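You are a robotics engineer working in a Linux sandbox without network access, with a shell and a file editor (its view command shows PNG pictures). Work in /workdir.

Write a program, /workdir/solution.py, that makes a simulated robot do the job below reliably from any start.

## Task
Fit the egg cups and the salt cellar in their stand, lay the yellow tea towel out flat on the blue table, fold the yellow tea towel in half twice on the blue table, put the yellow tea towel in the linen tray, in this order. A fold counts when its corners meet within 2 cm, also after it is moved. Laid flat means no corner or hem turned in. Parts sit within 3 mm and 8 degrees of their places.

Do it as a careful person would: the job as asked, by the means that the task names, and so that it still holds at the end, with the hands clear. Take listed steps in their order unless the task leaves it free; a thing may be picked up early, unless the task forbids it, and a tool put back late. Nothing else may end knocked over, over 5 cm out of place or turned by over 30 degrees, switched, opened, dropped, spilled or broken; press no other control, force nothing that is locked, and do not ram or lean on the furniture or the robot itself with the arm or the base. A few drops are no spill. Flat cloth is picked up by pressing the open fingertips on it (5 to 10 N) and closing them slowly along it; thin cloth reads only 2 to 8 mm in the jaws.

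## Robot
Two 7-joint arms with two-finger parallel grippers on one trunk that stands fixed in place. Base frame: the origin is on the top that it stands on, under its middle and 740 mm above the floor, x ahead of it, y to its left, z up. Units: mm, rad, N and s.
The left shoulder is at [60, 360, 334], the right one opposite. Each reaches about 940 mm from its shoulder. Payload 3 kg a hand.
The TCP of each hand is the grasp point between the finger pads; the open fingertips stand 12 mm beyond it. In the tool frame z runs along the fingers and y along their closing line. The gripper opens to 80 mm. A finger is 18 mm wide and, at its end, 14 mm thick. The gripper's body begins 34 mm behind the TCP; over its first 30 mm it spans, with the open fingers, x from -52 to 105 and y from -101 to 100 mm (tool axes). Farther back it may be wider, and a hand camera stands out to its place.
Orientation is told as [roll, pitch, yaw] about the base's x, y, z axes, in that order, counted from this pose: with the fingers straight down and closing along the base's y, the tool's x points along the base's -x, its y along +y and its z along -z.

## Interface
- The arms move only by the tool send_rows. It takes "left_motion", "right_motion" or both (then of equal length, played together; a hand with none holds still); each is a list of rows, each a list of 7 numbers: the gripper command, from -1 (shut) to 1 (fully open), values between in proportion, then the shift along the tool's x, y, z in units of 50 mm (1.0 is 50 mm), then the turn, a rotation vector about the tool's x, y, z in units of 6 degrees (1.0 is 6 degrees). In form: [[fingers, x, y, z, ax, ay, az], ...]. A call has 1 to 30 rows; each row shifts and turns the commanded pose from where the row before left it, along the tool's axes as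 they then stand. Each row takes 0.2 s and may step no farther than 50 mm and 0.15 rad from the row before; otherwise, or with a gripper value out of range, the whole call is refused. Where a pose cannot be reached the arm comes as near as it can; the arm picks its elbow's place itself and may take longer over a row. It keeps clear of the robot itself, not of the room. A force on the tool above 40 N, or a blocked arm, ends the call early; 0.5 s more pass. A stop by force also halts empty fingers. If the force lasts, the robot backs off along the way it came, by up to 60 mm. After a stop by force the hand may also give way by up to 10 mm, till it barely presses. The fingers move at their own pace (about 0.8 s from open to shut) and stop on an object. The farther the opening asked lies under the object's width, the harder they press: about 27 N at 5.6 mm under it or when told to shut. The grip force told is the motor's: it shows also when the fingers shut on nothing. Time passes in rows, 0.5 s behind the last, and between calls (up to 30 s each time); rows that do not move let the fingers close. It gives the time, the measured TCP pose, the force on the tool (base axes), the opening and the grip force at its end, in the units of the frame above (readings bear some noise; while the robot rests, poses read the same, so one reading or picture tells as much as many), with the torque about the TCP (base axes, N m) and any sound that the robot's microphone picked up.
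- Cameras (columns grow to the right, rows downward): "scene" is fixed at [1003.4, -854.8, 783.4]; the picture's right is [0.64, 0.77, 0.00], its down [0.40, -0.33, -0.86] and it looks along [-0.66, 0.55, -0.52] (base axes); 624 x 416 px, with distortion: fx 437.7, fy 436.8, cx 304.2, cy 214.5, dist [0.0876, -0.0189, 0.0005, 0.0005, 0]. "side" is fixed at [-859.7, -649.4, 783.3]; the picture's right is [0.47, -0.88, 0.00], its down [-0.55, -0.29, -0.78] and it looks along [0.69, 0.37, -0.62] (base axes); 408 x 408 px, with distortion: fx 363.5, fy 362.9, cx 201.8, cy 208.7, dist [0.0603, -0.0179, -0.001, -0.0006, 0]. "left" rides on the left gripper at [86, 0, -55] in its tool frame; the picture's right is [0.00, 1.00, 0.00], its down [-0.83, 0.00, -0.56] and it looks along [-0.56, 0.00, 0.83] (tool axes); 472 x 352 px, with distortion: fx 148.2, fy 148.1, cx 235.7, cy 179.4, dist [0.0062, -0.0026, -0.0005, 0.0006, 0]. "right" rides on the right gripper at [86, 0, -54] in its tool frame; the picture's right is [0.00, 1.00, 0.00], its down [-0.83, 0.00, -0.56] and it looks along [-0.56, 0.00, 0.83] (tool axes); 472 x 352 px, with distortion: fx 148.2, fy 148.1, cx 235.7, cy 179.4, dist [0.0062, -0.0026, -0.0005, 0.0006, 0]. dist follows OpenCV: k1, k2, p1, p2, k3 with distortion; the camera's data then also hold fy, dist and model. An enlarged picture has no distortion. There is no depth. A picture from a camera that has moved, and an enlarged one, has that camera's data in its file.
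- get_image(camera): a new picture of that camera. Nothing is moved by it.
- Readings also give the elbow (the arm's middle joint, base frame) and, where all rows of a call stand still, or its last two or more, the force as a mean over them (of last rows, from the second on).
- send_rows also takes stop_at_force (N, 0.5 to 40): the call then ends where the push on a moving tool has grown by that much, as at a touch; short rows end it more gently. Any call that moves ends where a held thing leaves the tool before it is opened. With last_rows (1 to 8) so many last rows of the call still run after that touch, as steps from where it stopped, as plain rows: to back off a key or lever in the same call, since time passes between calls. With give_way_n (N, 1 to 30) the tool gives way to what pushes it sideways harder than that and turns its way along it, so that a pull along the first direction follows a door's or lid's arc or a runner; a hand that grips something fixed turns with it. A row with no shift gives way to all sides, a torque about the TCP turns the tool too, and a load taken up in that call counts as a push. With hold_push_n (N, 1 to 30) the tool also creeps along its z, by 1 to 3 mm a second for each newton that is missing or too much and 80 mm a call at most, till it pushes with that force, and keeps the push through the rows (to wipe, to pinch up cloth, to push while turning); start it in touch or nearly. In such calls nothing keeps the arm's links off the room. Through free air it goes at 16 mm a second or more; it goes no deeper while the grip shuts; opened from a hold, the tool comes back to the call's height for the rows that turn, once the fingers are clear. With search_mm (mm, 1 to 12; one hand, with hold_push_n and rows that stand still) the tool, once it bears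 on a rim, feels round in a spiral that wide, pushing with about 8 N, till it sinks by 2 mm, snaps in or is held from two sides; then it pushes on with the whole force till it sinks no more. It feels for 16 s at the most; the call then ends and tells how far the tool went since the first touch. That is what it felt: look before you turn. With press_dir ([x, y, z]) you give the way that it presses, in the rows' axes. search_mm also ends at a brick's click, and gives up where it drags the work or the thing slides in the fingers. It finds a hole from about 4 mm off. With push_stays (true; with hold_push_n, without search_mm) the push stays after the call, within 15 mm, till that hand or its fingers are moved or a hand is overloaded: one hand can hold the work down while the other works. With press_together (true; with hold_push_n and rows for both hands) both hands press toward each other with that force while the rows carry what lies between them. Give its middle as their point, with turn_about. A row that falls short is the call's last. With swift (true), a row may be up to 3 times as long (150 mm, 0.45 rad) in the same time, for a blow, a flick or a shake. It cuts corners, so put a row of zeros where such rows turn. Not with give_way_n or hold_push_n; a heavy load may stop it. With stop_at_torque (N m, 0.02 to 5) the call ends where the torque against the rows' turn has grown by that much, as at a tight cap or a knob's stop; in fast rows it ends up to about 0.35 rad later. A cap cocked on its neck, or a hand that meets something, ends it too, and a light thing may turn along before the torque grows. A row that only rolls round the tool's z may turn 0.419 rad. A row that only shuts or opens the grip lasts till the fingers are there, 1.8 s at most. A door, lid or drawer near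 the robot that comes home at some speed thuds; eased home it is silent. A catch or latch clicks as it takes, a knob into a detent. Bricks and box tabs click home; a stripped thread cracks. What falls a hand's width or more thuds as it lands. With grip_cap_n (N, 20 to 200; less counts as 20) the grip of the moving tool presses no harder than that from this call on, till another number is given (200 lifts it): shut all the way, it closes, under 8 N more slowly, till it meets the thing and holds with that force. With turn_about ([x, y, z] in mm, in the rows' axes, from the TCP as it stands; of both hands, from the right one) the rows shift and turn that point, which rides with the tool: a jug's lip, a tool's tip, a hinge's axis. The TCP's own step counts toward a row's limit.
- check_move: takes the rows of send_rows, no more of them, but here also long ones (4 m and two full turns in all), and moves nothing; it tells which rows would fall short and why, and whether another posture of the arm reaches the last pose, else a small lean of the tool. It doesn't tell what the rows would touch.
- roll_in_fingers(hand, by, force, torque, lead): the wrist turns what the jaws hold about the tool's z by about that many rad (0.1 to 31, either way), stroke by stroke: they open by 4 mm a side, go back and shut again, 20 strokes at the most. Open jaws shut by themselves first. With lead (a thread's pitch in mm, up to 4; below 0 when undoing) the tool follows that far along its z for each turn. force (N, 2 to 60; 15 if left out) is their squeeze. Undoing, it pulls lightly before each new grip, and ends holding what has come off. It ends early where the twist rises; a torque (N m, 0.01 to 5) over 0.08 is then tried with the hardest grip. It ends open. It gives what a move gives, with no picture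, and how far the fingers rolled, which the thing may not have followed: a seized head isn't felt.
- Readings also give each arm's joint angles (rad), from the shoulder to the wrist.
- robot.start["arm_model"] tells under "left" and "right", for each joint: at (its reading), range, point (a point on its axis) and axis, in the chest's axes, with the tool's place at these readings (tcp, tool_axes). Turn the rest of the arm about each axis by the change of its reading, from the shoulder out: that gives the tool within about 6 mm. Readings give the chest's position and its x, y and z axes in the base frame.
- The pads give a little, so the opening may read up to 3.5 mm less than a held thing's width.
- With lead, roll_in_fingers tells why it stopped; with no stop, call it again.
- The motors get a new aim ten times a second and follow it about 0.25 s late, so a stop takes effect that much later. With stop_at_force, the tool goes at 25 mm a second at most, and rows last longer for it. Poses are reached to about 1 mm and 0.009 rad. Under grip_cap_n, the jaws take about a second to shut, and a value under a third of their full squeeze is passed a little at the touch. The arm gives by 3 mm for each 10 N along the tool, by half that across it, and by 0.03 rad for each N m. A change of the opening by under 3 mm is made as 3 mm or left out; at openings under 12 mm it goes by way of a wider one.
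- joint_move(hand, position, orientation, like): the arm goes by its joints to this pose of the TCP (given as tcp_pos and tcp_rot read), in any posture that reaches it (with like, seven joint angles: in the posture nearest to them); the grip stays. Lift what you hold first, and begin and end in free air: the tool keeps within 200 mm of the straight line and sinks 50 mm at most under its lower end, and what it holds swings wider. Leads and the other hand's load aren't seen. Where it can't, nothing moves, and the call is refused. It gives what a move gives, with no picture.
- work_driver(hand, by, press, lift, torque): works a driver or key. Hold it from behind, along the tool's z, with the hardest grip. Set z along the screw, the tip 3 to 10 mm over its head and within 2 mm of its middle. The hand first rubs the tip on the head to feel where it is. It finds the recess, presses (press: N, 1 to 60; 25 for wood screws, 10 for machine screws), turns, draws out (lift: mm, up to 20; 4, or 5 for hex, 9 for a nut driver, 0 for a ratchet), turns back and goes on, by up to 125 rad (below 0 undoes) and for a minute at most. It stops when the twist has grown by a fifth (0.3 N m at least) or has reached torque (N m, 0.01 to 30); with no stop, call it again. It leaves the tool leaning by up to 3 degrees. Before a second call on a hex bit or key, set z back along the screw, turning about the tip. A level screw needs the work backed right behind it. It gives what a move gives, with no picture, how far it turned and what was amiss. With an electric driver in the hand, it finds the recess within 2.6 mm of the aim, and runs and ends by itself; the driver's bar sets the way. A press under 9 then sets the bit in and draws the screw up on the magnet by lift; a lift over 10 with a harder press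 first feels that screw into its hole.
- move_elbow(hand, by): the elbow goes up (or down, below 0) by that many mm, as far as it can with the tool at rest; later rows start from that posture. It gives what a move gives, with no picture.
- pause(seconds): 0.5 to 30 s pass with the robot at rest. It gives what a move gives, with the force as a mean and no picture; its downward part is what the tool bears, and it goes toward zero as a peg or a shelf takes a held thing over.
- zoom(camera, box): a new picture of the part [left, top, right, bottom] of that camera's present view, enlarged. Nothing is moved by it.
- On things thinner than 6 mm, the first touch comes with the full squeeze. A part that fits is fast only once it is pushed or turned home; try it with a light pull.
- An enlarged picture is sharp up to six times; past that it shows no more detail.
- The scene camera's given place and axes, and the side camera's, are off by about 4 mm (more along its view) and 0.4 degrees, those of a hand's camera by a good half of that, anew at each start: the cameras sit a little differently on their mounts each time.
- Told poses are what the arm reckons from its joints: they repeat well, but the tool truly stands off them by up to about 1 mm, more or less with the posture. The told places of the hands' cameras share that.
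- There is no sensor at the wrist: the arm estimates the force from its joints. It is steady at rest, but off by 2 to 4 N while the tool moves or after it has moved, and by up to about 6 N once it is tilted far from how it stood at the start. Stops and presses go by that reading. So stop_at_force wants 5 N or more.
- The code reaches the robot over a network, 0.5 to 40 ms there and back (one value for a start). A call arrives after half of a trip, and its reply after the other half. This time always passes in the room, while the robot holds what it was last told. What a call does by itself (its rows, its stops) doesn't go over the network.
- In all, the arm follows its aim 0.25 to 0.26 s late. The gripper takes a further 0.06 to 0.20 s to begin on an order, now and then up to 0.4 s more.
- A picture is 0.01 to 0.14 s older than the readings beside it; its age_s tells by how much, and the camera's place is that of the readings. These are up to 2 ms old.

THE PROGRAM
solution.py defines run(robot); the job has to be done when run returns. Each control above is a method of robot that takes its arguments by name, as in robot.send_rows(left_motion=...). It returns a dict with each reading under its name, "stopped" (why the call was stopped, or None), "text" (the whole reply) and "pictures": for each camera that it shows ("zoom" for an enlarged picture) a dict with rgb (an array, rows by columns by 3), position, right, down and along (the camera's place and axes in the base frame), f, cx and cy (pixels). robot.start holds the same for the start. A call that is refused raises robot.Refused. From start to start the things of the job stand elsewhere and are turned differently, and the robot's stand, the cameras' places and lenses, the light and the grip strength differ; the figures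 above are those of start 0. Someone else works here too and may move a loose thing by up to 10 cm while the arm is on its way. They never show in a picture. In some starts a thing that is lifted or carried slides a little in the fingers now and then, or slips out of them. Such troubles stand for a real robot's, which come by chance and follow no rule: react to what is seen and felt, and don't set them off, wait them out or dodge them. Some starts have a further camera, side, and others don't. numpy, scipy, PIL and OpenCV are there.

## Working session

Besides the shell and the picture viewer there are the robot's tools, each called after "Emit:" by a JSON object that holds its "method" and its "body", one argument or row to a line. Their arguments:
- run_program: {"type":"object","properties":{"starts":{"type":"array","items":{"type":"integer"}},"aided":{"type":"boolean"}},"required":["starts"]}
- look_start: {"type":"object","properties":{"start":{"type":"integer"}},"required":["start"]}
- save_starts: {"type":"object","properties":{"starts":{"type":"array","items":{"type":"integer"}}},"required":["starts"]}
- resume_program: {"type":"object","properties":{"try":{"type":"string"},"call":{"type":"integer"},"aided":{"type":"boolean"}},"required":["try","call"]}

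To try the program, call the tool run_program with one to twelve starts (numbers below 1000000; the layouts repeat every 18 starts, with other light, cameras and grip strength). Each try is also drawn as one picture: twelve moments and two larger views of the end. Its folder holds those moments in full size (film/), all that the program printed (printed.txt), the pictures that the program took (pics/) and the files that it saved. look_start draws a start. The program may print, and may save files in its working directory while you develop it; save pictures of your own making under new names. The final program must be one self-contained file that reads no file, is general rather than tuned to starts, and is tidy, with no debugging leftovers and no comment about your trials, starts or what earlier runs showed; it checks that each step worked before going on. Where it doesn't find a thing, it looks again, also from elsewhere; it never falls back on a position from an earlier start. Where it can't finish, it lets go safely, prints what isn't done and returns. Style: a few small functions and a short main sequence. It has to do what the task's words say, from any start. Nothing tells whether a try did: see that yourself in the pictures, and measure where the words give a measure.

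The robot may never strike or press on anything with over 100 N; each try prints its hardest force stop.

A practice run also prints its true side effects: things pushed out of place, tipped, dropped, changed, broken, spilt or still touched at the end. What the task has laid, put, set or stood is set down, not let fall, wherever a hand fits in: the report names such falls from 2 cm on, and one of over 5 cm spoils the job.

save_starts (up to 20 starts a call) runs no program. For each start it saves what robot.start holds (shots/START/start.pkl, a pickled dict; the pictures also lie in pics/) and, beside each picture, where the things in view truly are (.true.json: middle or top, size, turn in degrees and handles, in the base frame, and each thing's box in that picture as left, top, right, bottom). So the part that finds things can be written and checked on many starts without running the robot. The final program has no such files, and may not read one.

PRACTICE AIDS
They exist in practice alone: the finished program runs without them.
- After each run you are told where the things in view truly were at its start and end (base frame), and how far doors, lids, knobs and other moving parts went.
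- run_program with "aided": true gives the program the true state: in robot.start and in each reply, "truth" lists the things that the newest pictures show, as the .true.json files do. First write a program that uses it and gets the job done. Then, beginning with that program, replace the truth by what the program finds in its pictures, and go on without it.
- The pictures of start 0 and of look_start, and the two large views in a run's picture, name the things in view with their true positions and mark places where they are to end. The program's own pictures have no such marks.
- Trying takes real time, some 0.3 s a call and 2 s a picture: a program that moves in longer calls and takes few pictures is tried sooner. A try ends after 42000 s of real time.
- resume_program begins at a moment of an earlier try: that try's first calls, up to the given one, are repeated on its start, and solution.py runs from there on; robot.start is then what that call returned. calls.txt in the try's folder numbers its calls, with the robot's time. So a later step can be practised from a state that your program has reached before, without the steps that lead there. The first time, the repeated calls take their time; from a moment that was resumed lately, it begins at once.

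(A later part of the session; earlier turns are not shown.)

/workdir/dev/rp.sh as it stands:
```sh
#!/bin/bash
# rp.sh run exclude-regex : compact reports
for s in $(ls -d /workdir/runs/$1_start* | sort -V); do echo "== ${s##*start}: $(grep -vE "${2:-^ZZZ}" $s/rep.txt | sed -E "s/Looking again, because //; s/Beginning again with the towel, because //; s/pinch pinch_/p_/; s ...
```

Emit:
{"method": "run_program", "body": {
  "starts": [168,169,170,171,172,173,174,175,176,177,178,179],
  "aided": true
}}

```text
start 168: the program ran to its end; ended at 1474 s after 989 calls; force stops 13, the hardest at 62 N; side effects: none; picture: runs/065_start168/film.png
truly, at the start (base frame, mm): egg cup stand middle [473.0, -443.0, 8.0], turned -95.0 degrees; banded egg cup middle [390.0, -297.0, 26.0], turned 51.0 degrees; banded egg cup middle [322.0, -505.0, 26.0], turned -175.0 degrees; banded egg cup middle [446.0, -578.0, 26.0], turned 89.0 degrees; banded egg cup middle [167.0, -597.0, 26.0], turned -41.0 degrees; blue salt cellar middle [492.0, -142.0, 35.0], turned -86.0 degrees; yellow tea towel middle [169.0, -1029.0, 22.0], its own corners [[261.0, -906.0, 1.0], [230.0, -1006.0, 1.0], [123.0, -1018.0, 36.0], [277.0, -1143.0, 8.0]], 22% lying open; blue table top [210.0, -100.0, 0.0], turned -90.0 degrees; linen tray inside top [351.0, 340.0, 5.0], turned -83.0 degrees
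truly, at the end (base frame, mm): egg cup stand middle [473.0, -443.0, 8.0], turned -95.0 degrees; banded egg cup middle [516.0, -407.0, 34.0], turned 51.0 degrees; banded egg cup middle [429.0, -481.0, 34.0], turned 34.0 degrees; banded egg cup middle [438.0, -401.0, 34.0], turned 103.0 degrees; banded egg cup middle [510.0, -487.0, 34.0], turned -86.0 degrees; blue salt cellar middle [473.0, -443.0, 43.0], turned -101.0 degrees; yellow tea towel middle [387.0, 280.0, 22.0], its own corners [[360.0, 84.0, 1.0], [287.0, 235.0, 1.0], [377.0, 316.0, 33.0], [366.0, 247.0, 33.0]], 23% lying open; blue table top [210.0, -100.0, 0.0], turned -90.0 degrees; linen tray inside top [382.0, 399.0, 5.0], turned -90.0 degrees; linen tray middle [382.0, 399.0, 15.0], turned 90.0 degrees

start 169: the program ran to its end; ended at 802 s after 514 calls; force stops 2, the hardest at 65 N; side effects: none; picture: runs/065_start169/film.png
truly, at the start (base frame, mm): egg cup stand middle [238.0, -251.0, 8.0], turned -89.0 degrees; banded egg cup middle [-16.0, -155.0, 26.0], turned 48.0 degrees; banded egg cup middle [132.0, -134.0, 26.0], turned 50.0 degrees; banded egg cup middle [337.0, -92.0, 26.0], turned -60.0 degrees; banded egg cup middle [78.0, -209.0, 26.0], turned -65.0 degrees; blue salt cellar middle [414.0, -118.0, 35.0], turned 86.0 degrees; yellow tea towel middle [-417.0, -422.0, 23.0], its own corners [[-261.0, -449.0, 1.0], [-377.0, -443.0, 1.0], [-454.0, -329.0, 24.0], [-500.0, -543.0, 1.0]], 25% lying open; blue table top [290.0, 134.0, 0.0], turned -135.0 degrees; linen tray inside top [625.0, 361.0, 5.0], turned -117.0 degrees
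truly, at the end (base frame, mm): egg cup stand middle [237.0, -251.0, 8.0], turned -90.0 degrees; banded egg cup middle [278.0, -211.0, 34.0], turned 2.0 degrees; banded egg cup middle [198.0, -290.0, 34.0], turned 155.0 degrees; banded egg cup middle [278.0, -290.0, 34.0], turned -135.0 degrees; banded egg cup middle [197.0, -210.0, 34.0], turned -50.0 degrees; blue salt cellar middle [237.0, -251.0, 43.0], turned 26.0 degrees; yellow tea towel middle [515.0, -48.0, 1.0], its own corners [[731.0, 10.0, -13.0], [490.0, -241.0, -35.0], [455.0, -255.0, 1.0], [712.0, -13.0, -15.0]], 48% lying open; blue table top [290.0, 134.0, 0.0], turned -135.0 degrees; linen tray inside top [628.0, 364.0, 5.0], turned -117.0 degrees; linen tray middle [628.0, 364.0, 15.0], turned 63.0 degrees

start 170: the program ran to its end; ended at 674 s after 466 calls; force stops 1, the hardest at 64 N; side effects: none; picture: runs/065_start170/film.png
truly, at the start (base frame, mm): egg cup stand middle [482.0, -436.0, 8.0], turned 75.0 degrees; banded egg cup middle [526.0, -179.0, 26.0], turned 100.0 degrees; banded egg cup middle [346.0, -361.0, 26.0], turned -164.0 degrees; banded egg cup middle [333.0, -668.0, 26.0], turned 168.0 degrees; banded egg cup middle [363.0, -568.0, 26.0], turned 129.0 degrees; blue salt cellar middle [338.0, -466.0, 35.0], turned -83.0 degrees; yellow tea towel middle [156.0, -1018.0, 21.0], its own corners [[251.0, -902.0, 1.0], [241.0, -955.0, 18.0], [71.0, -1005.0, 70.0], [206.0, -1077.0, 4.0]], 23% lying open; blue table top [210.0, -100.0, 0.0], turned -90.0 degrees; linen tray inside top [315.0, 203.0, 5.0], turned -98.0 degrees
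truly, at the end (base frame, mm): egg cup stand middle [483.0, -436.0, 8.0], turned 75.0 degrees; banded egg cup middle [511.0, -486.0, 34.0], turned 56.0 degrees; banded egg cup middle [435.0, -465.0, 34.0], turned 47.0 degrees; banded egg cup middle [533.0, -409.0, 34.0], turned 168.0 degrees; banded egg cup middle [455.0, -388.0, 34.0], turned 144.0 degrees; blue salt cellar middle [483.0, -436.0, 43.0], turned 52.0 degrees; yellow tea towel middle [304.0, 217.0, 8.0], its own corners [[173.0, 146.0, 10.0], [174.0, 144.0, 9.0], [171.0, 148.0, 6.0], [172.0, 164.0, 22.0]], 26% lying open; blue table top [210.0, -100.0, 0.0], turned -90.0 degrees; linen tray inside top [311.0, 205.0, 5.0], turned -98.0 degrees; linen tray middle [311.0, 205.0, 15.0], turned 82.0 degrees

start 171: the program ran to its end; ended at 1614 s after 969 calls; force stops 3, the hardest at 51 N; side effects: none; picture: runs/065_start171/film.png
truly, at the start (base frame, mm): egg cup stand middle [226.0, -262.0, 8.0], turned 65.0 degrees; banded egg cup middle [-103.0, -71.0, 26.0], turned -86.0 degrees; banded egg cup middle [-5.0, -174.0, 26.0], turned -15.0 degrees; banded egg cup middle [138.0, -152.0, 26.0], turned 92.0 degrees; banded egg cup middle [101.0, 13.0, 26.0], turned 77.0 degrees; blue salt cellar middle [296.0, -56.0, 35.0], turned -157.0 degrees; yellow tea towel middle [-413.0, -345.0, 20.0], its own corners [[-268.0, -322.0, 1.0], [-377.0, -367.0, 2.0], [-463.0, -297.0, 53.0], [-428.0, -497.0, 1.0]], 23% lying open; blue table top [290.0, 205.0, 0.0], turned -135.0 degrees; linen tray inside top [723.0, 412.0, 5.0], turned -130.0 degrees
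truly, at the end (base frame, mm): egg cup stand middle [247.0, -248.0, 8.0], turned 63.0 degrees; banded egg cup middle [-103.0, -8.0, 26.0], turned -63.0 degrees; banded egg cup middle [264.0, -301.0, 34.0], turned 31.0 degrees; banded egg cup middle [194.0, -266.0, 34.0], turned -177.0 degrees; banded egg cup middle [229.0, -193.0, 34.0], turned 1.0 degrees; blue salt cellar middle [247.0, -249.0, 43.0], turned -171.0 degrees; yellow tea towel middle [492.0, 172.0, 2.0], its own corners [[443.0, -127.0, 7.0], [199.0, 117.0, 1.0], [482.0, 411.0, 1.0], [748.0, 186.0, 1.0]], 88% lying open; blue table top [290.0, 205.0, 0.0], turned -135.0 degrees; linen tray inside top [728.0, 417.0, 5.0], turned -131.0 degrees; linen tray middle [728.0, 417.0, 15.0], turned 49.0 degrees

start 172: the program ran to its end; ended at 975 s after 568 calls; force stops 7, the hardest at 79 N; side effects: none; picture: runs/065_start172/film.png
truly, at the start (base frame, mm): egg cup stand middle [160.0, -250.0, 8.0], turned 47.0 degrees; banded egg cup middle [-108.0, -133.0, 26.0], turned 114.0 degrees; banded egg cup middle [86.0, -160.0, 26.0], turned 95.0 degrees; banded egg cup middle [428.0, -80.0, 26.0], turned 52.0 degrees; banded egg cup middle [191.0, -75.0, 26.0], turned -9.0 degrees; blue salt cellar middle [294.0, -83.0, 35.0], turned 135.0 degrees; yellow tea towel middle [-357.0, -312.0, 21.0], its own corners [[-200.0, -310.0, 1.0], [-322.0, -307.0, 1.0], [-404.0, -232.0, 22.0], [-388.0, -346.0, 19.0]], 23% lying open; linen tray inside top [653.0, 393.0, 5.0], turned -137.0 degrees
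truly, at the end (base frame, mm): egg cup stand middle [160.0, -250.0, 8.0], turned 47.0 degrees; banded egg cup middle [-108.0, -133.0, 26.0], turned 114.0 degrees; banded egg cup middle [479.0, 490.0, 26.0], turned -6.0 degrees; banded egg cup middle [428.0, -80.0, 26.0], turned 52.0 degrees; banded egg cup middle [488.0, 5.0, 19.0], turned -85.0 degrees; blue salt cellar middle [294.0, -83.0, 35.0], turned 135.0 degrees; yellow tea towel middle [473.0, 125.0, 13.0], its own corners [[318.0, 44.0, 3.0], [493.0, 148.0, 13.0], [412.0, 26.0, 28.0], [467.0, 115.0, 4.0]], 21% lying open; linen tray inside top [654.0, 405.0, 5.0], turned -138.0 degrees; linen tray middle [654.0, 405.0, 15.0], turned 42.0 degrees

start 173: the program ran to its end; ended at 587 s after 405 calls; force stops 2, the hardest at 49 N; side effects: none; picture: runs/065_start173/film.png
truly, at the start (base frame, mm): egg cup stand middle [462.0, -538.0, 8.0], turned -145.0 degrees; banded egg cup middle [256.0, -485.0, 26.0], turned -128.0 degrees; banded egg cup middle [444.0, -392.0, 26.0], turned 14.0 degrees; banded egg cup middle [203.0, -582.0, 26.0], turned -81.0 degrees; banded egg cup middle [348.0, -382.0, 26.0], turned -123.0 degrees; blue salt cellar middle [420.0, -237.0, 35.0], turned -22.0 degrees; yellow tea towel middle [122.0, -973.0, 22.0], its own corners [[242.0, -857.0, 1.0], [174.0, -943.0, 1.0], [38.0, -947.0, 32.0], [136.0, -1111.0, 3.0]], 25% lying open; blue table top [210.0, -100.0, 0.0], turned -90.0 degrees; linen tray inside top [342.0, 300.0, 5.0], turned -84.0 degrees
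truly, at the end (base frame, mm): egg cup stand middle [462.0, -538.0, 8.0], turned -145.0 degrees; banded egg cup middle [453.0, -594.0, 34.0], turned 157.0 degrees; banded egg cup middle [407.0, -528.0, 34.0], turned 28.0 degrees; banded egg cup middle [518.0, -547.0, 34.0], turned -95.0 degrees; banded egg cup middle [472.0, -482.0, 34.0], turned 103.0 degrees; blue salt cellar middle [462.0, -538.0, 43.0], turned -22.0 degrees; yellow tea towel middle [342.0, 325.0, 9.0], its own corners [[244.0, 215.0, 15.0], [240.0, 211.0, 6.0], [232.0, 229.0, 7.0], [236.0, 228.0, 12.0]], 26% lying open; blue table top [210.0, -100.0, 0.0], turned -90.0 degrees; linen tray middle [341.0, 312.0, 15.0], turned 96.0 degrees

start 174: the program ran to its end; ended at 1673 s after 972 calls; force stops 4, the hardest at 64 N; side effects: none; picture: runs/065_start174/film.png
truly, at the start (base frame, mm): egg cup stand middle [220.0, -279.0, 8.0], turned 60.0 degrees; banded egg cup middle [34.0, -93.0, 26.0], turned 39.0 degrees; banded egg cup middle [209.0, -93.0, 26.0], turned -24.0 degrees; banded egg cup middle [92.0, -166.0, 26.0], turned 179.0 degrees; banded egg cup middle [84.0, 71.0, 26.0], turned 58.0 degrees; blue salt cellar middle [267.0, -131.0, 35.0], turned 145.0 degrees; yellow tea towel middle [-384.0, -439.0, 23.0], its own corners [[-229.0, -394.0, 1.0], [-332.0, -426.0, 1.0], [-415.0, -410.0, 33.0], [-363.0, -575.0, 1.0]], 21% lying open; blue table top [290.0, 205.0, 0.0], turned -135.0 degrees; linen tray inside top [583.0, 343.0, 5.0], turned -126.0 degrees
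truly, at the end (base frame, mm): egg cup stand middle [250.0, -266.0, 8.0], turned 62.0 degrees; banded egg cup middle [234.0, -212.0, 34.0], turned -172.0 degrees; banded egg cup middle [197.0, -281.0, 34.0], turned 21.0 degrees; banded egg cup middle [267.0, -319.0, 34.0], turned 163.0 degrees; banded egg cup middle [151.0, 144.0, 19.0], turned -106.0 degrees; blue salt cellar middle [250.0, -265.0, 43.0], turned 175.0 degrees; yellow tea towel middle [610.0, 274.0, 22.0], its own corners [[542.0, 85.0, 1.0], [552.0, 195.0, 1.0], [556.0, 419.0, 6.0], [482.0, 300.0, 12.0]], 30% lying open; blue table top [290.0, 205.0, 0.0], turned -135.0 degrees; linen tray inside top [588.0, 347.0, 5.0], turned -126.0 degrees; linen tray middle [588.0, 347.0, 15.0], turned 54.0 degrees

start 175: the program ran to its end; ended at 1500 s after 971 calls; force stops 16, the hardest at 87 N; side effects: none; picture: runs/065_start175/film.png
truly, at the start (base frame, mm): egg cup stand middle [510.0, -509.0, 8.0], turned -166.0 degrees; banded egg cup middle [175.0, -593.0, 26.0], turned 159.0 degrees; banded egg cup middle [462.0, -260.0, 26.0], turned 62.0 degrees; banded egg cup middle [235.0, -393.0, 26.0], turned 125.0 degrees; banded egg cup middle [363.0, -316.0, 26.0], turned 142.0 degrees; blue salt cellar middle [332.0, -459.0, 35.0], turned -106.0 degrees; yellow tea towel middle [178.0, -908.0, 21.0], its own corners [[311.0, -830.0, 1.0], [238.0, -905.0, 1.0], [114.0, -849.0, 3.0], [222.0, -1005.0, 12.0]], 21% lying open; blue table top [210.0, -100.0, 0.0], turned -90.0 degrees; linen tray inside top [366.0, 241.0, 5.0], turned -113.0 degrees; plastic plant pot middle [-85.0, -910.0, 60.0], turned -90.0 degrees; succulent middle [-85.0, -570.0, 53.0], turned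 160.0 degrees
truly, at the end (base frame, mm): egg cup stand middle [508.0, -509.0, 8.0], turned -165.0 degrees; banded egg cup middle [557.0, -539.0, 34.0], turned 69.0 degrees; banded egg cup middle [480.0, -559.0, 34.0], turned 48.0 degrees; banded egg cup middle [535.0, -460.0, 34.0], turned -116.0 degrees; banded egg cup middle [460.0, -481.0, 34.0], turned -6.0 degrees; blue salt cellar middle [508.0, -510.0, 43.0], turned 75.0 degrees; yellow tea towel middle [364.0, -47.0, 7.0], its own corners [[498.0, 46.0, 1.0], [197.0, 140.0, 16.0], [224.0, -262.0, 21.0], [530.0, -238.0, 1.0]], 67% lying open; blue table top [210.0, -100.0, 0.0], turned -90.0 degrees; linen tray inside top [366.0, 246.0, 5.0], turned -114.0 degrees; linen tray middle [366.0, 246.0, 15.0], turned 66.0 degrees

start 176: the program ran to its end; ended at 1115 s after 656 calls; force stops 2, the hardest at 56 N; side effects: washed cup broken; picture: runs/065_start176/film.png
truly, at the start (base frame, mm): egg cup stand middle [163.0, -253.0, 8.0], turned -125.0 degrees; banded egg cup middle [288.0, -32.0, 26.0], turned -55.0 degrees; banded egg cup middle [89.0, -93.0, 26.0], turned -158.0 degrees; banded egg cup middle [394.0, -46.0, 26.0], turned 6.0 degrees; banded egg cup middle [182.0, -29.0, 26.0], turned 96.0 degrees; blue salt cellar middle [267.0, -172.0, 35.0], turned -117.0 degrees; yellow tea towel middle [-315.0, -339.0, 22.0], its own corners [[-151.0, -333.0, 1.0], [-260.0, -350.0, 1.0], [-354.0, -285.0, 61.0], [-396.0, -459.0, 1.0]], 27% lying open; blue table top [290.0, 205.0, 0.0], turned -135.0 degrees; linen tray inside top [599.0, 414.0, 5.0], turned -135.0 degrees
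truly, at the end (base frame, mm): egg cup stand middle [278.0, -203.0, 8.0], turned -126.0 degrees; banded egg cup middle [287.0, -32.0, 26.0], turned -54.0 degrees; banded egg cup middle [89.0, -93.0, 26.0], turned -158.0 degrees; banded egg cup middle [8545.0, -13482.0, -60738.0], turned 33.0 degrees; banded egg cup middle [182.0, -29.0, 26.0], turned 96.0 degrees; blue salt cellar middle [312.0, 325.0, 14.0], turned -24.0 degrees; yellow tea towel middle [380.0, 163.0, 9.0], its own corners [[430.0, -1.0, 4.0], [185.0, 13.0, 1.0], [604.0, 141.0, 3.0], [448.0, 300.0, 1.0]], 43% lying open; blue table top [290.0, 205.0, 0.0], turned -135.0 degrees; linen tray inside top [605.0, 420.0, 5.0], turned -135.0 degrees; linen tray middle [605.0, 420.0, 15.0], turned 45.0 degrees

start 177: the program ran to its end; ended at 815 s after 534 calls; force stops 2, the hardest at 52 N; side effects: none; picture: runs/065_start177/film.png
truly, at the start (base frame, mm): egg cup stand middle [229.0, -333.0, 8.0], turned -137.0 degrees; banded egg cup middle [286.0, -151.0, 26.0], turned -118.0 degrees; banded egg cup middle [176.0, -215.0, 26.0], turned -69.0 degrees; banded egg cup middle [39.0, -206.0, 26.0], turned -26.0 degrees; banded egg cup middle [118.0, -86.0, 26.0], turned 120.0 degrees; blue salt cellar middle [236.0, -97.0, 35.0], turned -122.0 degrees; yellow tea towel middle [-356.0, -396.0, 19.0], its own corners [[-192.0, -381.0, 1.0], [-316.0, -413.0, 1.0], [-401.0, -326.0, 28.0], [-402.0, -518.0, 1.0]], 25% lying open; blue table top [290.0, 134.0, 0.0], turned -135.0 degrees; linen tray inside top [634.0, 391.0, 5.0], turned -118.0 degrees
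truly, at the end (base frame, mm): egg cup stand middle [270.0, -327.0, 8.0], turned -137.0 degrees; banded egg cup middle [268.0, -382.0, 34.0], turned -42.0 degrees; banded egg cup middle [215.0, -325.0, 34.0], turned -25.0 degrees; banded egg cup middle [272.0, -269.0, 34.0], turned -12.0 degrees; banded egg cup middle [327.0, -328.0, 34.0], turned -121.0 degrees; blue salt cellar middle [271.0, -327.0, 43.0], turned -152.0 degrees; yellow tea towel middle [637.0, 400.0, 8.0], its own corners [[491.0, 367.0, 6.0], [497.0, 362.0, 8.0], [491.0, 401.0, 14.0], [487.0, 390.0, 9.0]], 28% lying open; blue table top [290.0, 134.0, 0.0], turned -135.0 degrees; linen tray inside top [634.0, 404.0, 5.0], turned -118.0 degrees; linen tray middle [634.0, 404.0, 15.0], turned 62.0 degrees

start 178: the program ran to its end; ended at 1399 s after 968 calls; force stops 8, the hardest at 84 N; side effects: none; picture: runs/065_start178/film.png
truly, at the start (base frame, mm): egg cup stand middle [461.0, -503.0, 8.0], turned 31.0 degrees; banded egg cup middle [311.0, -471.0, 26.0], turned 83.0 degrees; banded egg cup middle [411.0, -274.0, 26.0], turned 111.0 degrees; banded egg cup middle [423.0, -354.0, 26.0], turned 3.0 degrees; banded egg cup middle [283.0, -612.0, 26.0], turned -121.0 degrees; blue salt cellar middle [233.0, -483.0, 35.0], turned 138.0 degrees; yellow tea towel middle [137.0, -923.0, 20.0], its own corners [[226.0, -788.0, 1.0], [184.0, -901.0, 1.0], [105.0, -944.0, 56.0], [217.0, -1034.0, 1.0]], 24% lying open; blue table top [210.0, -100.0, 0.0], turned -90.0 degrees; linen tray inside top [308.0, 264.0, 5.0], turned -93.0 degrees; plastic plant pot middle [-85.0, -910.0, 60.0], turned -90.0 degrees; succulent middle [-85.0, -570.0, 53.0], turned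 160.0 degrees
truly, at the end (base frame, mm): egg cup stand middle [454.0, -518.0, 8.0], turned 24.0 degrees; banded egg cup middle [402.0, -497.0, 34.0], turned -151.0 degrees; banded egg cup middle [506.0, -539.0, 34.0], turned 78.0 degrees; banded egg cup middle [453.0, -476.0, 32.0], turned -18.0 degrees; banded egg cup middle [433.0, -572.0, 34.0], turned -95.0 degrees; blue salt cellar middle [422.0, -538.0, 30.0], turned 102.0 degrees; yellow tea towel middle [508.0, -52.0, 4.0], its own corners [[607.0, -165.0, 7.0], [604.0, -168.0, 8.0], [594.0, -169.0, 3.0], [568.0, -171.0, 14.0]], 26% lying open; blue table top [210.0, -100.0, 0.0], turned -90.0 degrees; linen tray inside top [307.0, 267.0, 5.0], turned -93.0 degrees; linen tray middle [307.0, 267.0, 15.0], turned 87.0 degrees

start 179: the program ran to its end; ended at 972 s after 653 calls; force stops 4, the hardest at 63 N; side effects: none; picture: runs/065_start179/film.png
truly, at the start (base frame, mm): egg cup stand middle [476.0, -464.0, 8.0], turned -90.0 degrees; banded egg cup middle [506.0, -339.0, 26.0], turned -14.0 degrees; banded egg cup middle [367.0, -621.0, 26.0], turned 52.0 degrees; banded egg cup middle [314.0, -390.0, 26.0], turned -150.0 degrees; banded egg cup middle [307.0, -513.0, 26.0], turned 140.0 degrees; blue salt cellar middle [437.0, -288.0, 35.0], turned 122.0 degrees; yellow tea towel middle [177.0, -988.0, 21.0], its own corners [[271.0, -851.0, 1.0], [219.0, -975.0, 1.0], [108.0, -975.0, 14.0], [236.0, -988.0, 6.0]], 19% lying open; blue table top [210.0, -100.0, 0.0], turned -90.0 degrees; linen tray inside top [373.0, 279.0, 5.0], turned -65.0 degrees
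truly, at the end (base frame, mm): egg cup stand middle [477.0, -466.0, 8.0], turned -90.0 degrees; banded egg cup middle [438.0, -425.0, 34.0], turned 1.0 degrees; banded egg cup middle [517.0, -507.0, 34.0], turned 82.0 degrees; banded egg cup middle [518.0, -426.0, 34.0], turned 75.0 degrees; banded egg cup middle [437.0, -506.0, 34.0], turned -10.0 degrees; blue salt cellar middle [477.0, -466.0, 43.0], turned 47.0 degrees; yellow tea towel middle [346.0, 285.0, 9.0], its own corners [[288.0, 144.0, 10.0], [286.0, 147.0, 8.0], [270.0, 155.0, 6.0], [261.0, 180.0, 12.0]], 27% lying open; blue table top [210.0, -100.0, 0.0], turned -90.0 degrees; linen tray inside top [360.0, 279.0, 5.0], turned -64.0 degrees; linen tray middle [360.0, 279.0, 15.0], turned 116.0 degrees
```

```bash
cd /workdir/dev; ./rp.sh 065 '^seat|^set_down|^survey|^tray|^intray|^cam|^mid|^END|^e[0-9]|^ptip|^pcor|^F#.*[0-9] $|^in$|^out$|^ramp|^span|^![45]|^pfet|^sv.*A0...$' 70
```

```text
== 168: P#326 the towel does not lie flat;!62 N  #716 pinch_corners;F#755 z[2,1,2,14] off[7,2,6,7] tip[8,4,7,2] m4 FLAT;pmid l1.9/22 r2.5/15;sv#782 A0.44 [359,211,362,217] m4;FOLD1 [9,15];pfol l2.1/19;sv#818 A0.27 [255,183,265,190] m8;F2 G31 x[0,-29,-27,-19] y[0,-10,-8,-2] z[1,3,3,10];sv#838 A0.27 [254,182,264,189] m7;pfol l12.2/19 r3.4/10;sv#856 A0.27 [256,184,264,189] m8;pfol l3.6/22 r3.4/9;sv#874 A0.27 [261,181,267,193] m10;pfol l6.1/5 r3.4/10;sv#892 A0.28 [262,180,268,194] m11;pfol l5.5/14 r2.5/14;P#908 the towel slipped out of the fingers;CAP;P#982 The job is not done: the tray cannot be brought to its place;
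== 169: !65 N  #354 pinch_corners;F#377 z[6,4,1,1] off[5,3,8,3] tip[5,3,6,2] m4 FLAT;pmid l2.3/40 rX;pmid r2.5/29;sv#413 A0.45 [367,217,378,218] m10;FOLD1 [30,51];P#413 the first fold is not true;P#432 a hand cannot get to its place;P#459 a hand cannot get to its place;P#486 a hand cannot get to its place;P#509 The job is not done: the towel is not folded and in the tray;
== 170: P#214 a corner of the towel cannot be picked up;F#304 z[13,1,7,10] off[8,2,8,8] tip[7,4,5,7] m4 FLAT;!64 N  #321 pinch_middle;pmid l2.7/28 rX;pmid r2.7/27;sv#350 A0.44 [360,220,362,216] m3;FOLD1 [9,15];pfol l3.6/19;sv#384 A0.28 [257,185,262,193] m9;F2 G20 x[0,11,9,-2] y[0,5,1,-4] z[1,2,3,15];sv#402 A0.27 [256,185,261,192] m8;pfol l4.2/28 rX;sv#422 A0.27 [257,185,260,192] m8;pfol l4.5/28 r4.5/18;LD G23 x[0,3,2,-15] y[0,4,3,0] z[6,9,10,22];CHECK [21,6,2,22,5,23];CHECK [22,6,2,23,5,24];
== 171: P#102 the part is not in the fingers;PARTS FAILED;P#298 the towel does not lie flat;P#644 the towel does not lie flat;P#946 the towel does not lie flat;CAP;EXC #963 KeyError('cap') ['run', 'put_towel_away', 'empty_tray', 'towe;
== 172: P#47 no arm can get at an egg cup;P#66 no arm can get at an egg cup;P#86 no arm can get at an egg cup;PARTS FAILED;!66 N  #128 fetch_towel;P#172 stopped in row 3 (right hand): the force on the tool passed its ;!79 N  #265 pinch_tip;P#312 a corner of the towel cannot be picked up;!63 N  #428 lay_out;P#428 stopped in row 1 (left hand): the force on the tool passed its l;P#505 stopped in row 1 (right hand): the force on the tool passed its ;P#525 The job is not done: the towel is not folded and in the tray;
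== 173: F#257 z[1,1,2,1] off[4,6,3,3] tip[6,7,2,4] m4 FLAT;pmid l2.7/25 r2.3/29;sv#284 A0.45 [360,220,361,221] m2;FOLD1 [5,5];pfol l2.0/25;sv#326 A0.26 [252,180,257,182] m4;F2 G19 x[0,-19,-3,-7] y[0,-1,2,0] z[1,1,7,8];PAT G19 x[0,-19,-3,-7] y[0,-1,2,0] z[1,1,7,8];sv#358 A0.26 [252,179,257,181] m4;pfol l3.5/29 r3.9/4;LD G19 x[0,-19,-18,-4] y[0,-4,0,5] z[6,7,12,15];CHECK [15,19,11,6,19,19];CHECK [16,20,11,6,20,18];
== 174: P#98 the part is not in the fingers;PARTS FAILED;F#396 z[15,4,1,8] off[7,7,3,5] tip[4,9,3,8] m3 FLAT;pmid l2.5/26 r2.5/27;sv#424 A0.44 [359,220,355,218] m1;FOLD1 [11,15];pfol l3.4/26;sv#457 A0.27 [264,183,271,181] m9;F2 G31 x[0,2,-1,-19] y[0,-1,-5,-19] z[1,2,2,15];sv#476 A0.27 [263,183,271,181] m8;pfol l4.4/27 r4.2/18;P#494 a hand cannot get to its place;pemp l11.4/24;F#769 z[7,1,1,8] off[3,1,7,3] tip[7,6,8,4] m4 FLAT;!64 N  #778 pinch_middle;pmid l2.6/26 rX;pmid r2.6/19;sv#804 A0.44 [358,220,359,219] m1;FOLD1 [5,9];pfol l3.2/27;sv#841 A0.27 [258,182,260,184] m5;F2 G18 x[0,-4,-1,-12] y[0,-4,1,-3] z[2,3,9,15];sv#861 A0.27 [259,181,261,184] m5;pfol l4.3/27 rX;sv#879 A0.27 [259,182,261,183] m4;pfol l4.3/26 r3.6/27;P#897 a hand cannot get to its place;pemp l3.1/27;CAP;EXC #963 KeyError('cap') ['run', 'put_towel_away', 'flatten', 'hold_co;
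== 175: P#49 the fingers met something on their way to an egg cup;P#204 the towel slipped out of the fingers;!81 N  #420 pinch_corners;!67 N  #421 pinch_corners;F#440 z[11,18,1,3] off[6,10,5,7] tip[5,7,6,8] m5 FLAT;pmid l2.5/24 r2.5/24;sv#466 A0.45 [360,221,359,222] m2;FOLD1 [8,27];pfol l2.8/16;sv#503 A0.28 [257,186,257,202] m14;F2 G64 x[0,-56,-40,-36] y[0,-31,-36,-26] z[1,1,7,9];P#504 the second fold is not true;!60 N  #727 pinch_corners;!87 N  #853 pinch_corners;!62 N  #854 pinch_corners;!62 N  #856 pinch_corners;!60 N  #950 pinch_corners;CAP;EXC #963 KeyError('cap') ['run', 'put_towel_away', 'flatten', 'pinch_c;
== 176: P#31 the stand is no longer where it was;P#38 the salt cellar is no longer where it was;P#47 the salt cellar is no longer where it was;PARTS FAILED;P#199 the towel slipped out of the fingers;P#311 stopped in row 3 (right hand): the force on the tool passed its ;F#378 z[9,1,1,8] off[8,6,7,9] tip[4,7,7,9] m5 FLAT;pmid l2.7/25 r2.5/24;sv#402 A0.44 [359,220,369,216] m6;FOLD1 [26,43];pfol l2.1/25;sv#441 A0.28 [264,180,274,191] m12;F2 G65 x[0,-53,-36,-25] y[0,-37,-6,-7] z[1,1,3,13];P#442 the second fold is not true;P#626 two corners of the towel cannot be got;P#642 The job is not done: the towel is not folded and in the tray;
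== 177: F#345 z[4,1,1,12] off[1,1,19,8] tip[3,4,4,9] m4 FLAT;pmid l2.3/42 r2.3/42;sv#373 A0.43 [360,206,358,217] m6;FOLD1 [2,11];pfol l2.6/28;sv#412 A0.26 [258,181,254,185] m5;F2 G25 x[0,0,-22,-4] y[0,0,-11,-9] z[1,3,4,9];PAT G25 x[0,0,-22,-4] y[0,0,-11,-9] z[1,3,4,9];sv#445 A0.25 [250,179,248,179] m4;pfol l10.1/35 r2.3/41;sv#462 A0.26 [250,179,247,185] m6;pfol l3.2/42 r2.6/42;sv#479 A0.27 [252,181,260,189] m7;pfol l3.2/37 r2.3/41;sv#498 A0.27 [260,185,253,189] m8;pfol l3.2/42 r12.2/37;LD G40 x[0,3,-20,-31] y[0,7,-13,-14] z[6,7,9,13];CHECK [24,40,8,12,35,30];CHECK [24,40,8,13,35,30];
== 178: F#292 z[17,1,1,14] off[15,5,4,11] tip[9,8,4,5] m3 FLAT;!84 N  #357 pinch_corners;!71 N  #360 pinch_corners;F#379 z[10,9,1,8] off[3,7,9,6] tip[4,6,8,8] m5 FLAT;pmid l2.4/36 r2.4/36;sv#410 A0.44 [357,219,357,217] m1;FOLD1 [8,13];pfol l2.4/36;sv#447 A0.26 [251,183,249,196] m10;F2 G42 x[0,-33,-29,-35] y[0,-22,-18,-22] z[1,1,4,10];P#448 the second fold is not true;P#594 the towel slipped out of the fingers;P#784 stopped in row 3 (right hand): the arm was blocked (arm near the;pmid l2.4/26 r2.8/26;sv#835 A0.44 [352,220,357,221] m2;FOLD1 [14,15];pfol l2.1/31;sv#873 A0.27 [250,183,254,191] m8;F2 G16 x[0,-11,2,-10] y[0,-1,-4,-5] z[2,2,4,14];sv#892 A0.27 [254,183,255,190] m8;pfol l3.1/36 r1.8/36;sv#911 A0.27 [257,186,254,194] m9;pfol l2.1/36 r3.1/36;sv#928 A0.26 [253,178,250,193] m10;pfol l3.8/37 r2.4/36;sv#946 A0.26 [246,179,249,191] m9;CAP;EXC #963 KeyError('cap') ['run', 'put_towel_away', 'load_tray', 'pinch;
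== 179: !63 N  #362 pinch_corners;!62 N  #443 pinch_corners;F#464 z[2,4,10,16] off[3,1,6,7] tip[7,5,4,6] m7 FLAT;pmid l2.7/22 r2.5/33;sv#491 A0.44 [357,219,358,220] m0;FOLD1 [8,16];pfol l3.5/32;sv#525 A0.27 [257,182,260,188] m6;F2 G20 x[0,8,11,-8] y[0,5,3,-3] z[1,3,5,7];PAT G20 x[0,8,11,-8] y[0,4,3,-3] z[1,3,5,7];sv#557 A0.27 [252,182,258,187] m5;pfol l4.1/33 r2.2/11;sv#574 A0.27 [256,184,259,188] m6;pfol l4.1/33 r2.5/33;sv#592 A0.27 [254,184,259,188] m7;pfol l4.1/33 r2.2/24;sv#612 A0.27 [258,184,260,188] m6;pfol l4.6/10 r3.8/33;LD G46 x[0,15,19,-27] y[0,10,10,6] z[6,8,9,13];CHECK [46,18,4,29,22,42];CHECK [45,18,4,27,21,42];
```

```bash
cd /workdir/dev; ls; wc parts/*.py; cat rp.sh; cat build.sh
```

```text
build.sh
cat.py
clothdev.py
cupdev.py
cv.py
devlib.py
e1.py
e10.py
e11.py
e12.py
e13.py
e14.py
e15.py
e16.py
e17.py
e18.py
e19.py
e2.py
e20.py
e21.py
e22.py
e23.py
e24.py
e25.py
e26.py
e27.py
e28.py
e29.py
e3.py
e30.py
e31.py
e32.py
e33.py
e34.py
e35.py
e36.py
e37.py
e38.py
e39.py
e4.py
e40.py
e41.py
e5.py
e6.py
e7.py
e8.py
e9.py
flatset.py
iron.py
k.py
lay.py
ld.py
lg.sh
lib0.py
m1.py
m_scene0.png
m_scene1.png
m_scene2.png
m_side0.png
m_side1.png
mock.py
mon.sh
mont.py
o.png
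o.py
p_common.py
parts
parts_029
parts_046
parts_051
parts_057
parts_old1
pat.py
place.py
resume.py
rp.sh
show.sh
sub.py
sweep.py
sweep2.py
t1.py
t10.py
t11.py
t12.py
t13.py
t14.py
t16.py
t17.py
t18.py
t19.py
t2.py
t20.py
t21.py
t22.py
t23.py
t24.py
t25.py
t26.py
t3.py
t4.py
t5.py
t6.py
t7.py
t8.py
t9.py
t9b.py
t_col.py
t_h.py
t_ik.py
t_o.py
t_v.py
tr.py
trace.py
tv.py
util.py
v.png
v2.png
var.txt
x_common.py
y_common.py
z_common.py
  228  1138  9474 parts/a_motion.py
   99   837  5397 parts/b_arm.py
  130   917  7712 parts/c_vision.py
  127   810  5862 parts/d_table.py
  134   821  6707 parts/e1_reach.py
  131   932  6852 parts/e2_parts.py
  219  1253 10612 parts/e3_fit.py
   66   395  3399 parts/f1_tray.py
  583  3775 29053 parts/f2_towel.py
   72   286  2603 parts/g_main.py
 1789 11164 87671 total
#!/bin/bash
# rp.sh run exclude-regex : compact reports
for s in $(ls -d /workdir/runs/$1_start* | sort -V); do echo "== ${s##*start}: $(grep -vE "${2:-^ZZZ}" $s/rep.txt | sed -E "s/Looking again, because //; s/Beginning again with the towel, because //; s/pinch pinch_/p_/; s/pinch fetch_towel/p_fetch/; s/'g', //g; s/ True stand/ /" | cut -c1-${3:-150} | tr '\n' ';')"; done
#!/bin/bash
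cd /workdir/dev; cat parts/*.py devlib.py "$@" > ../solution.py; python3 -m py_compile ../solution.py; date
```

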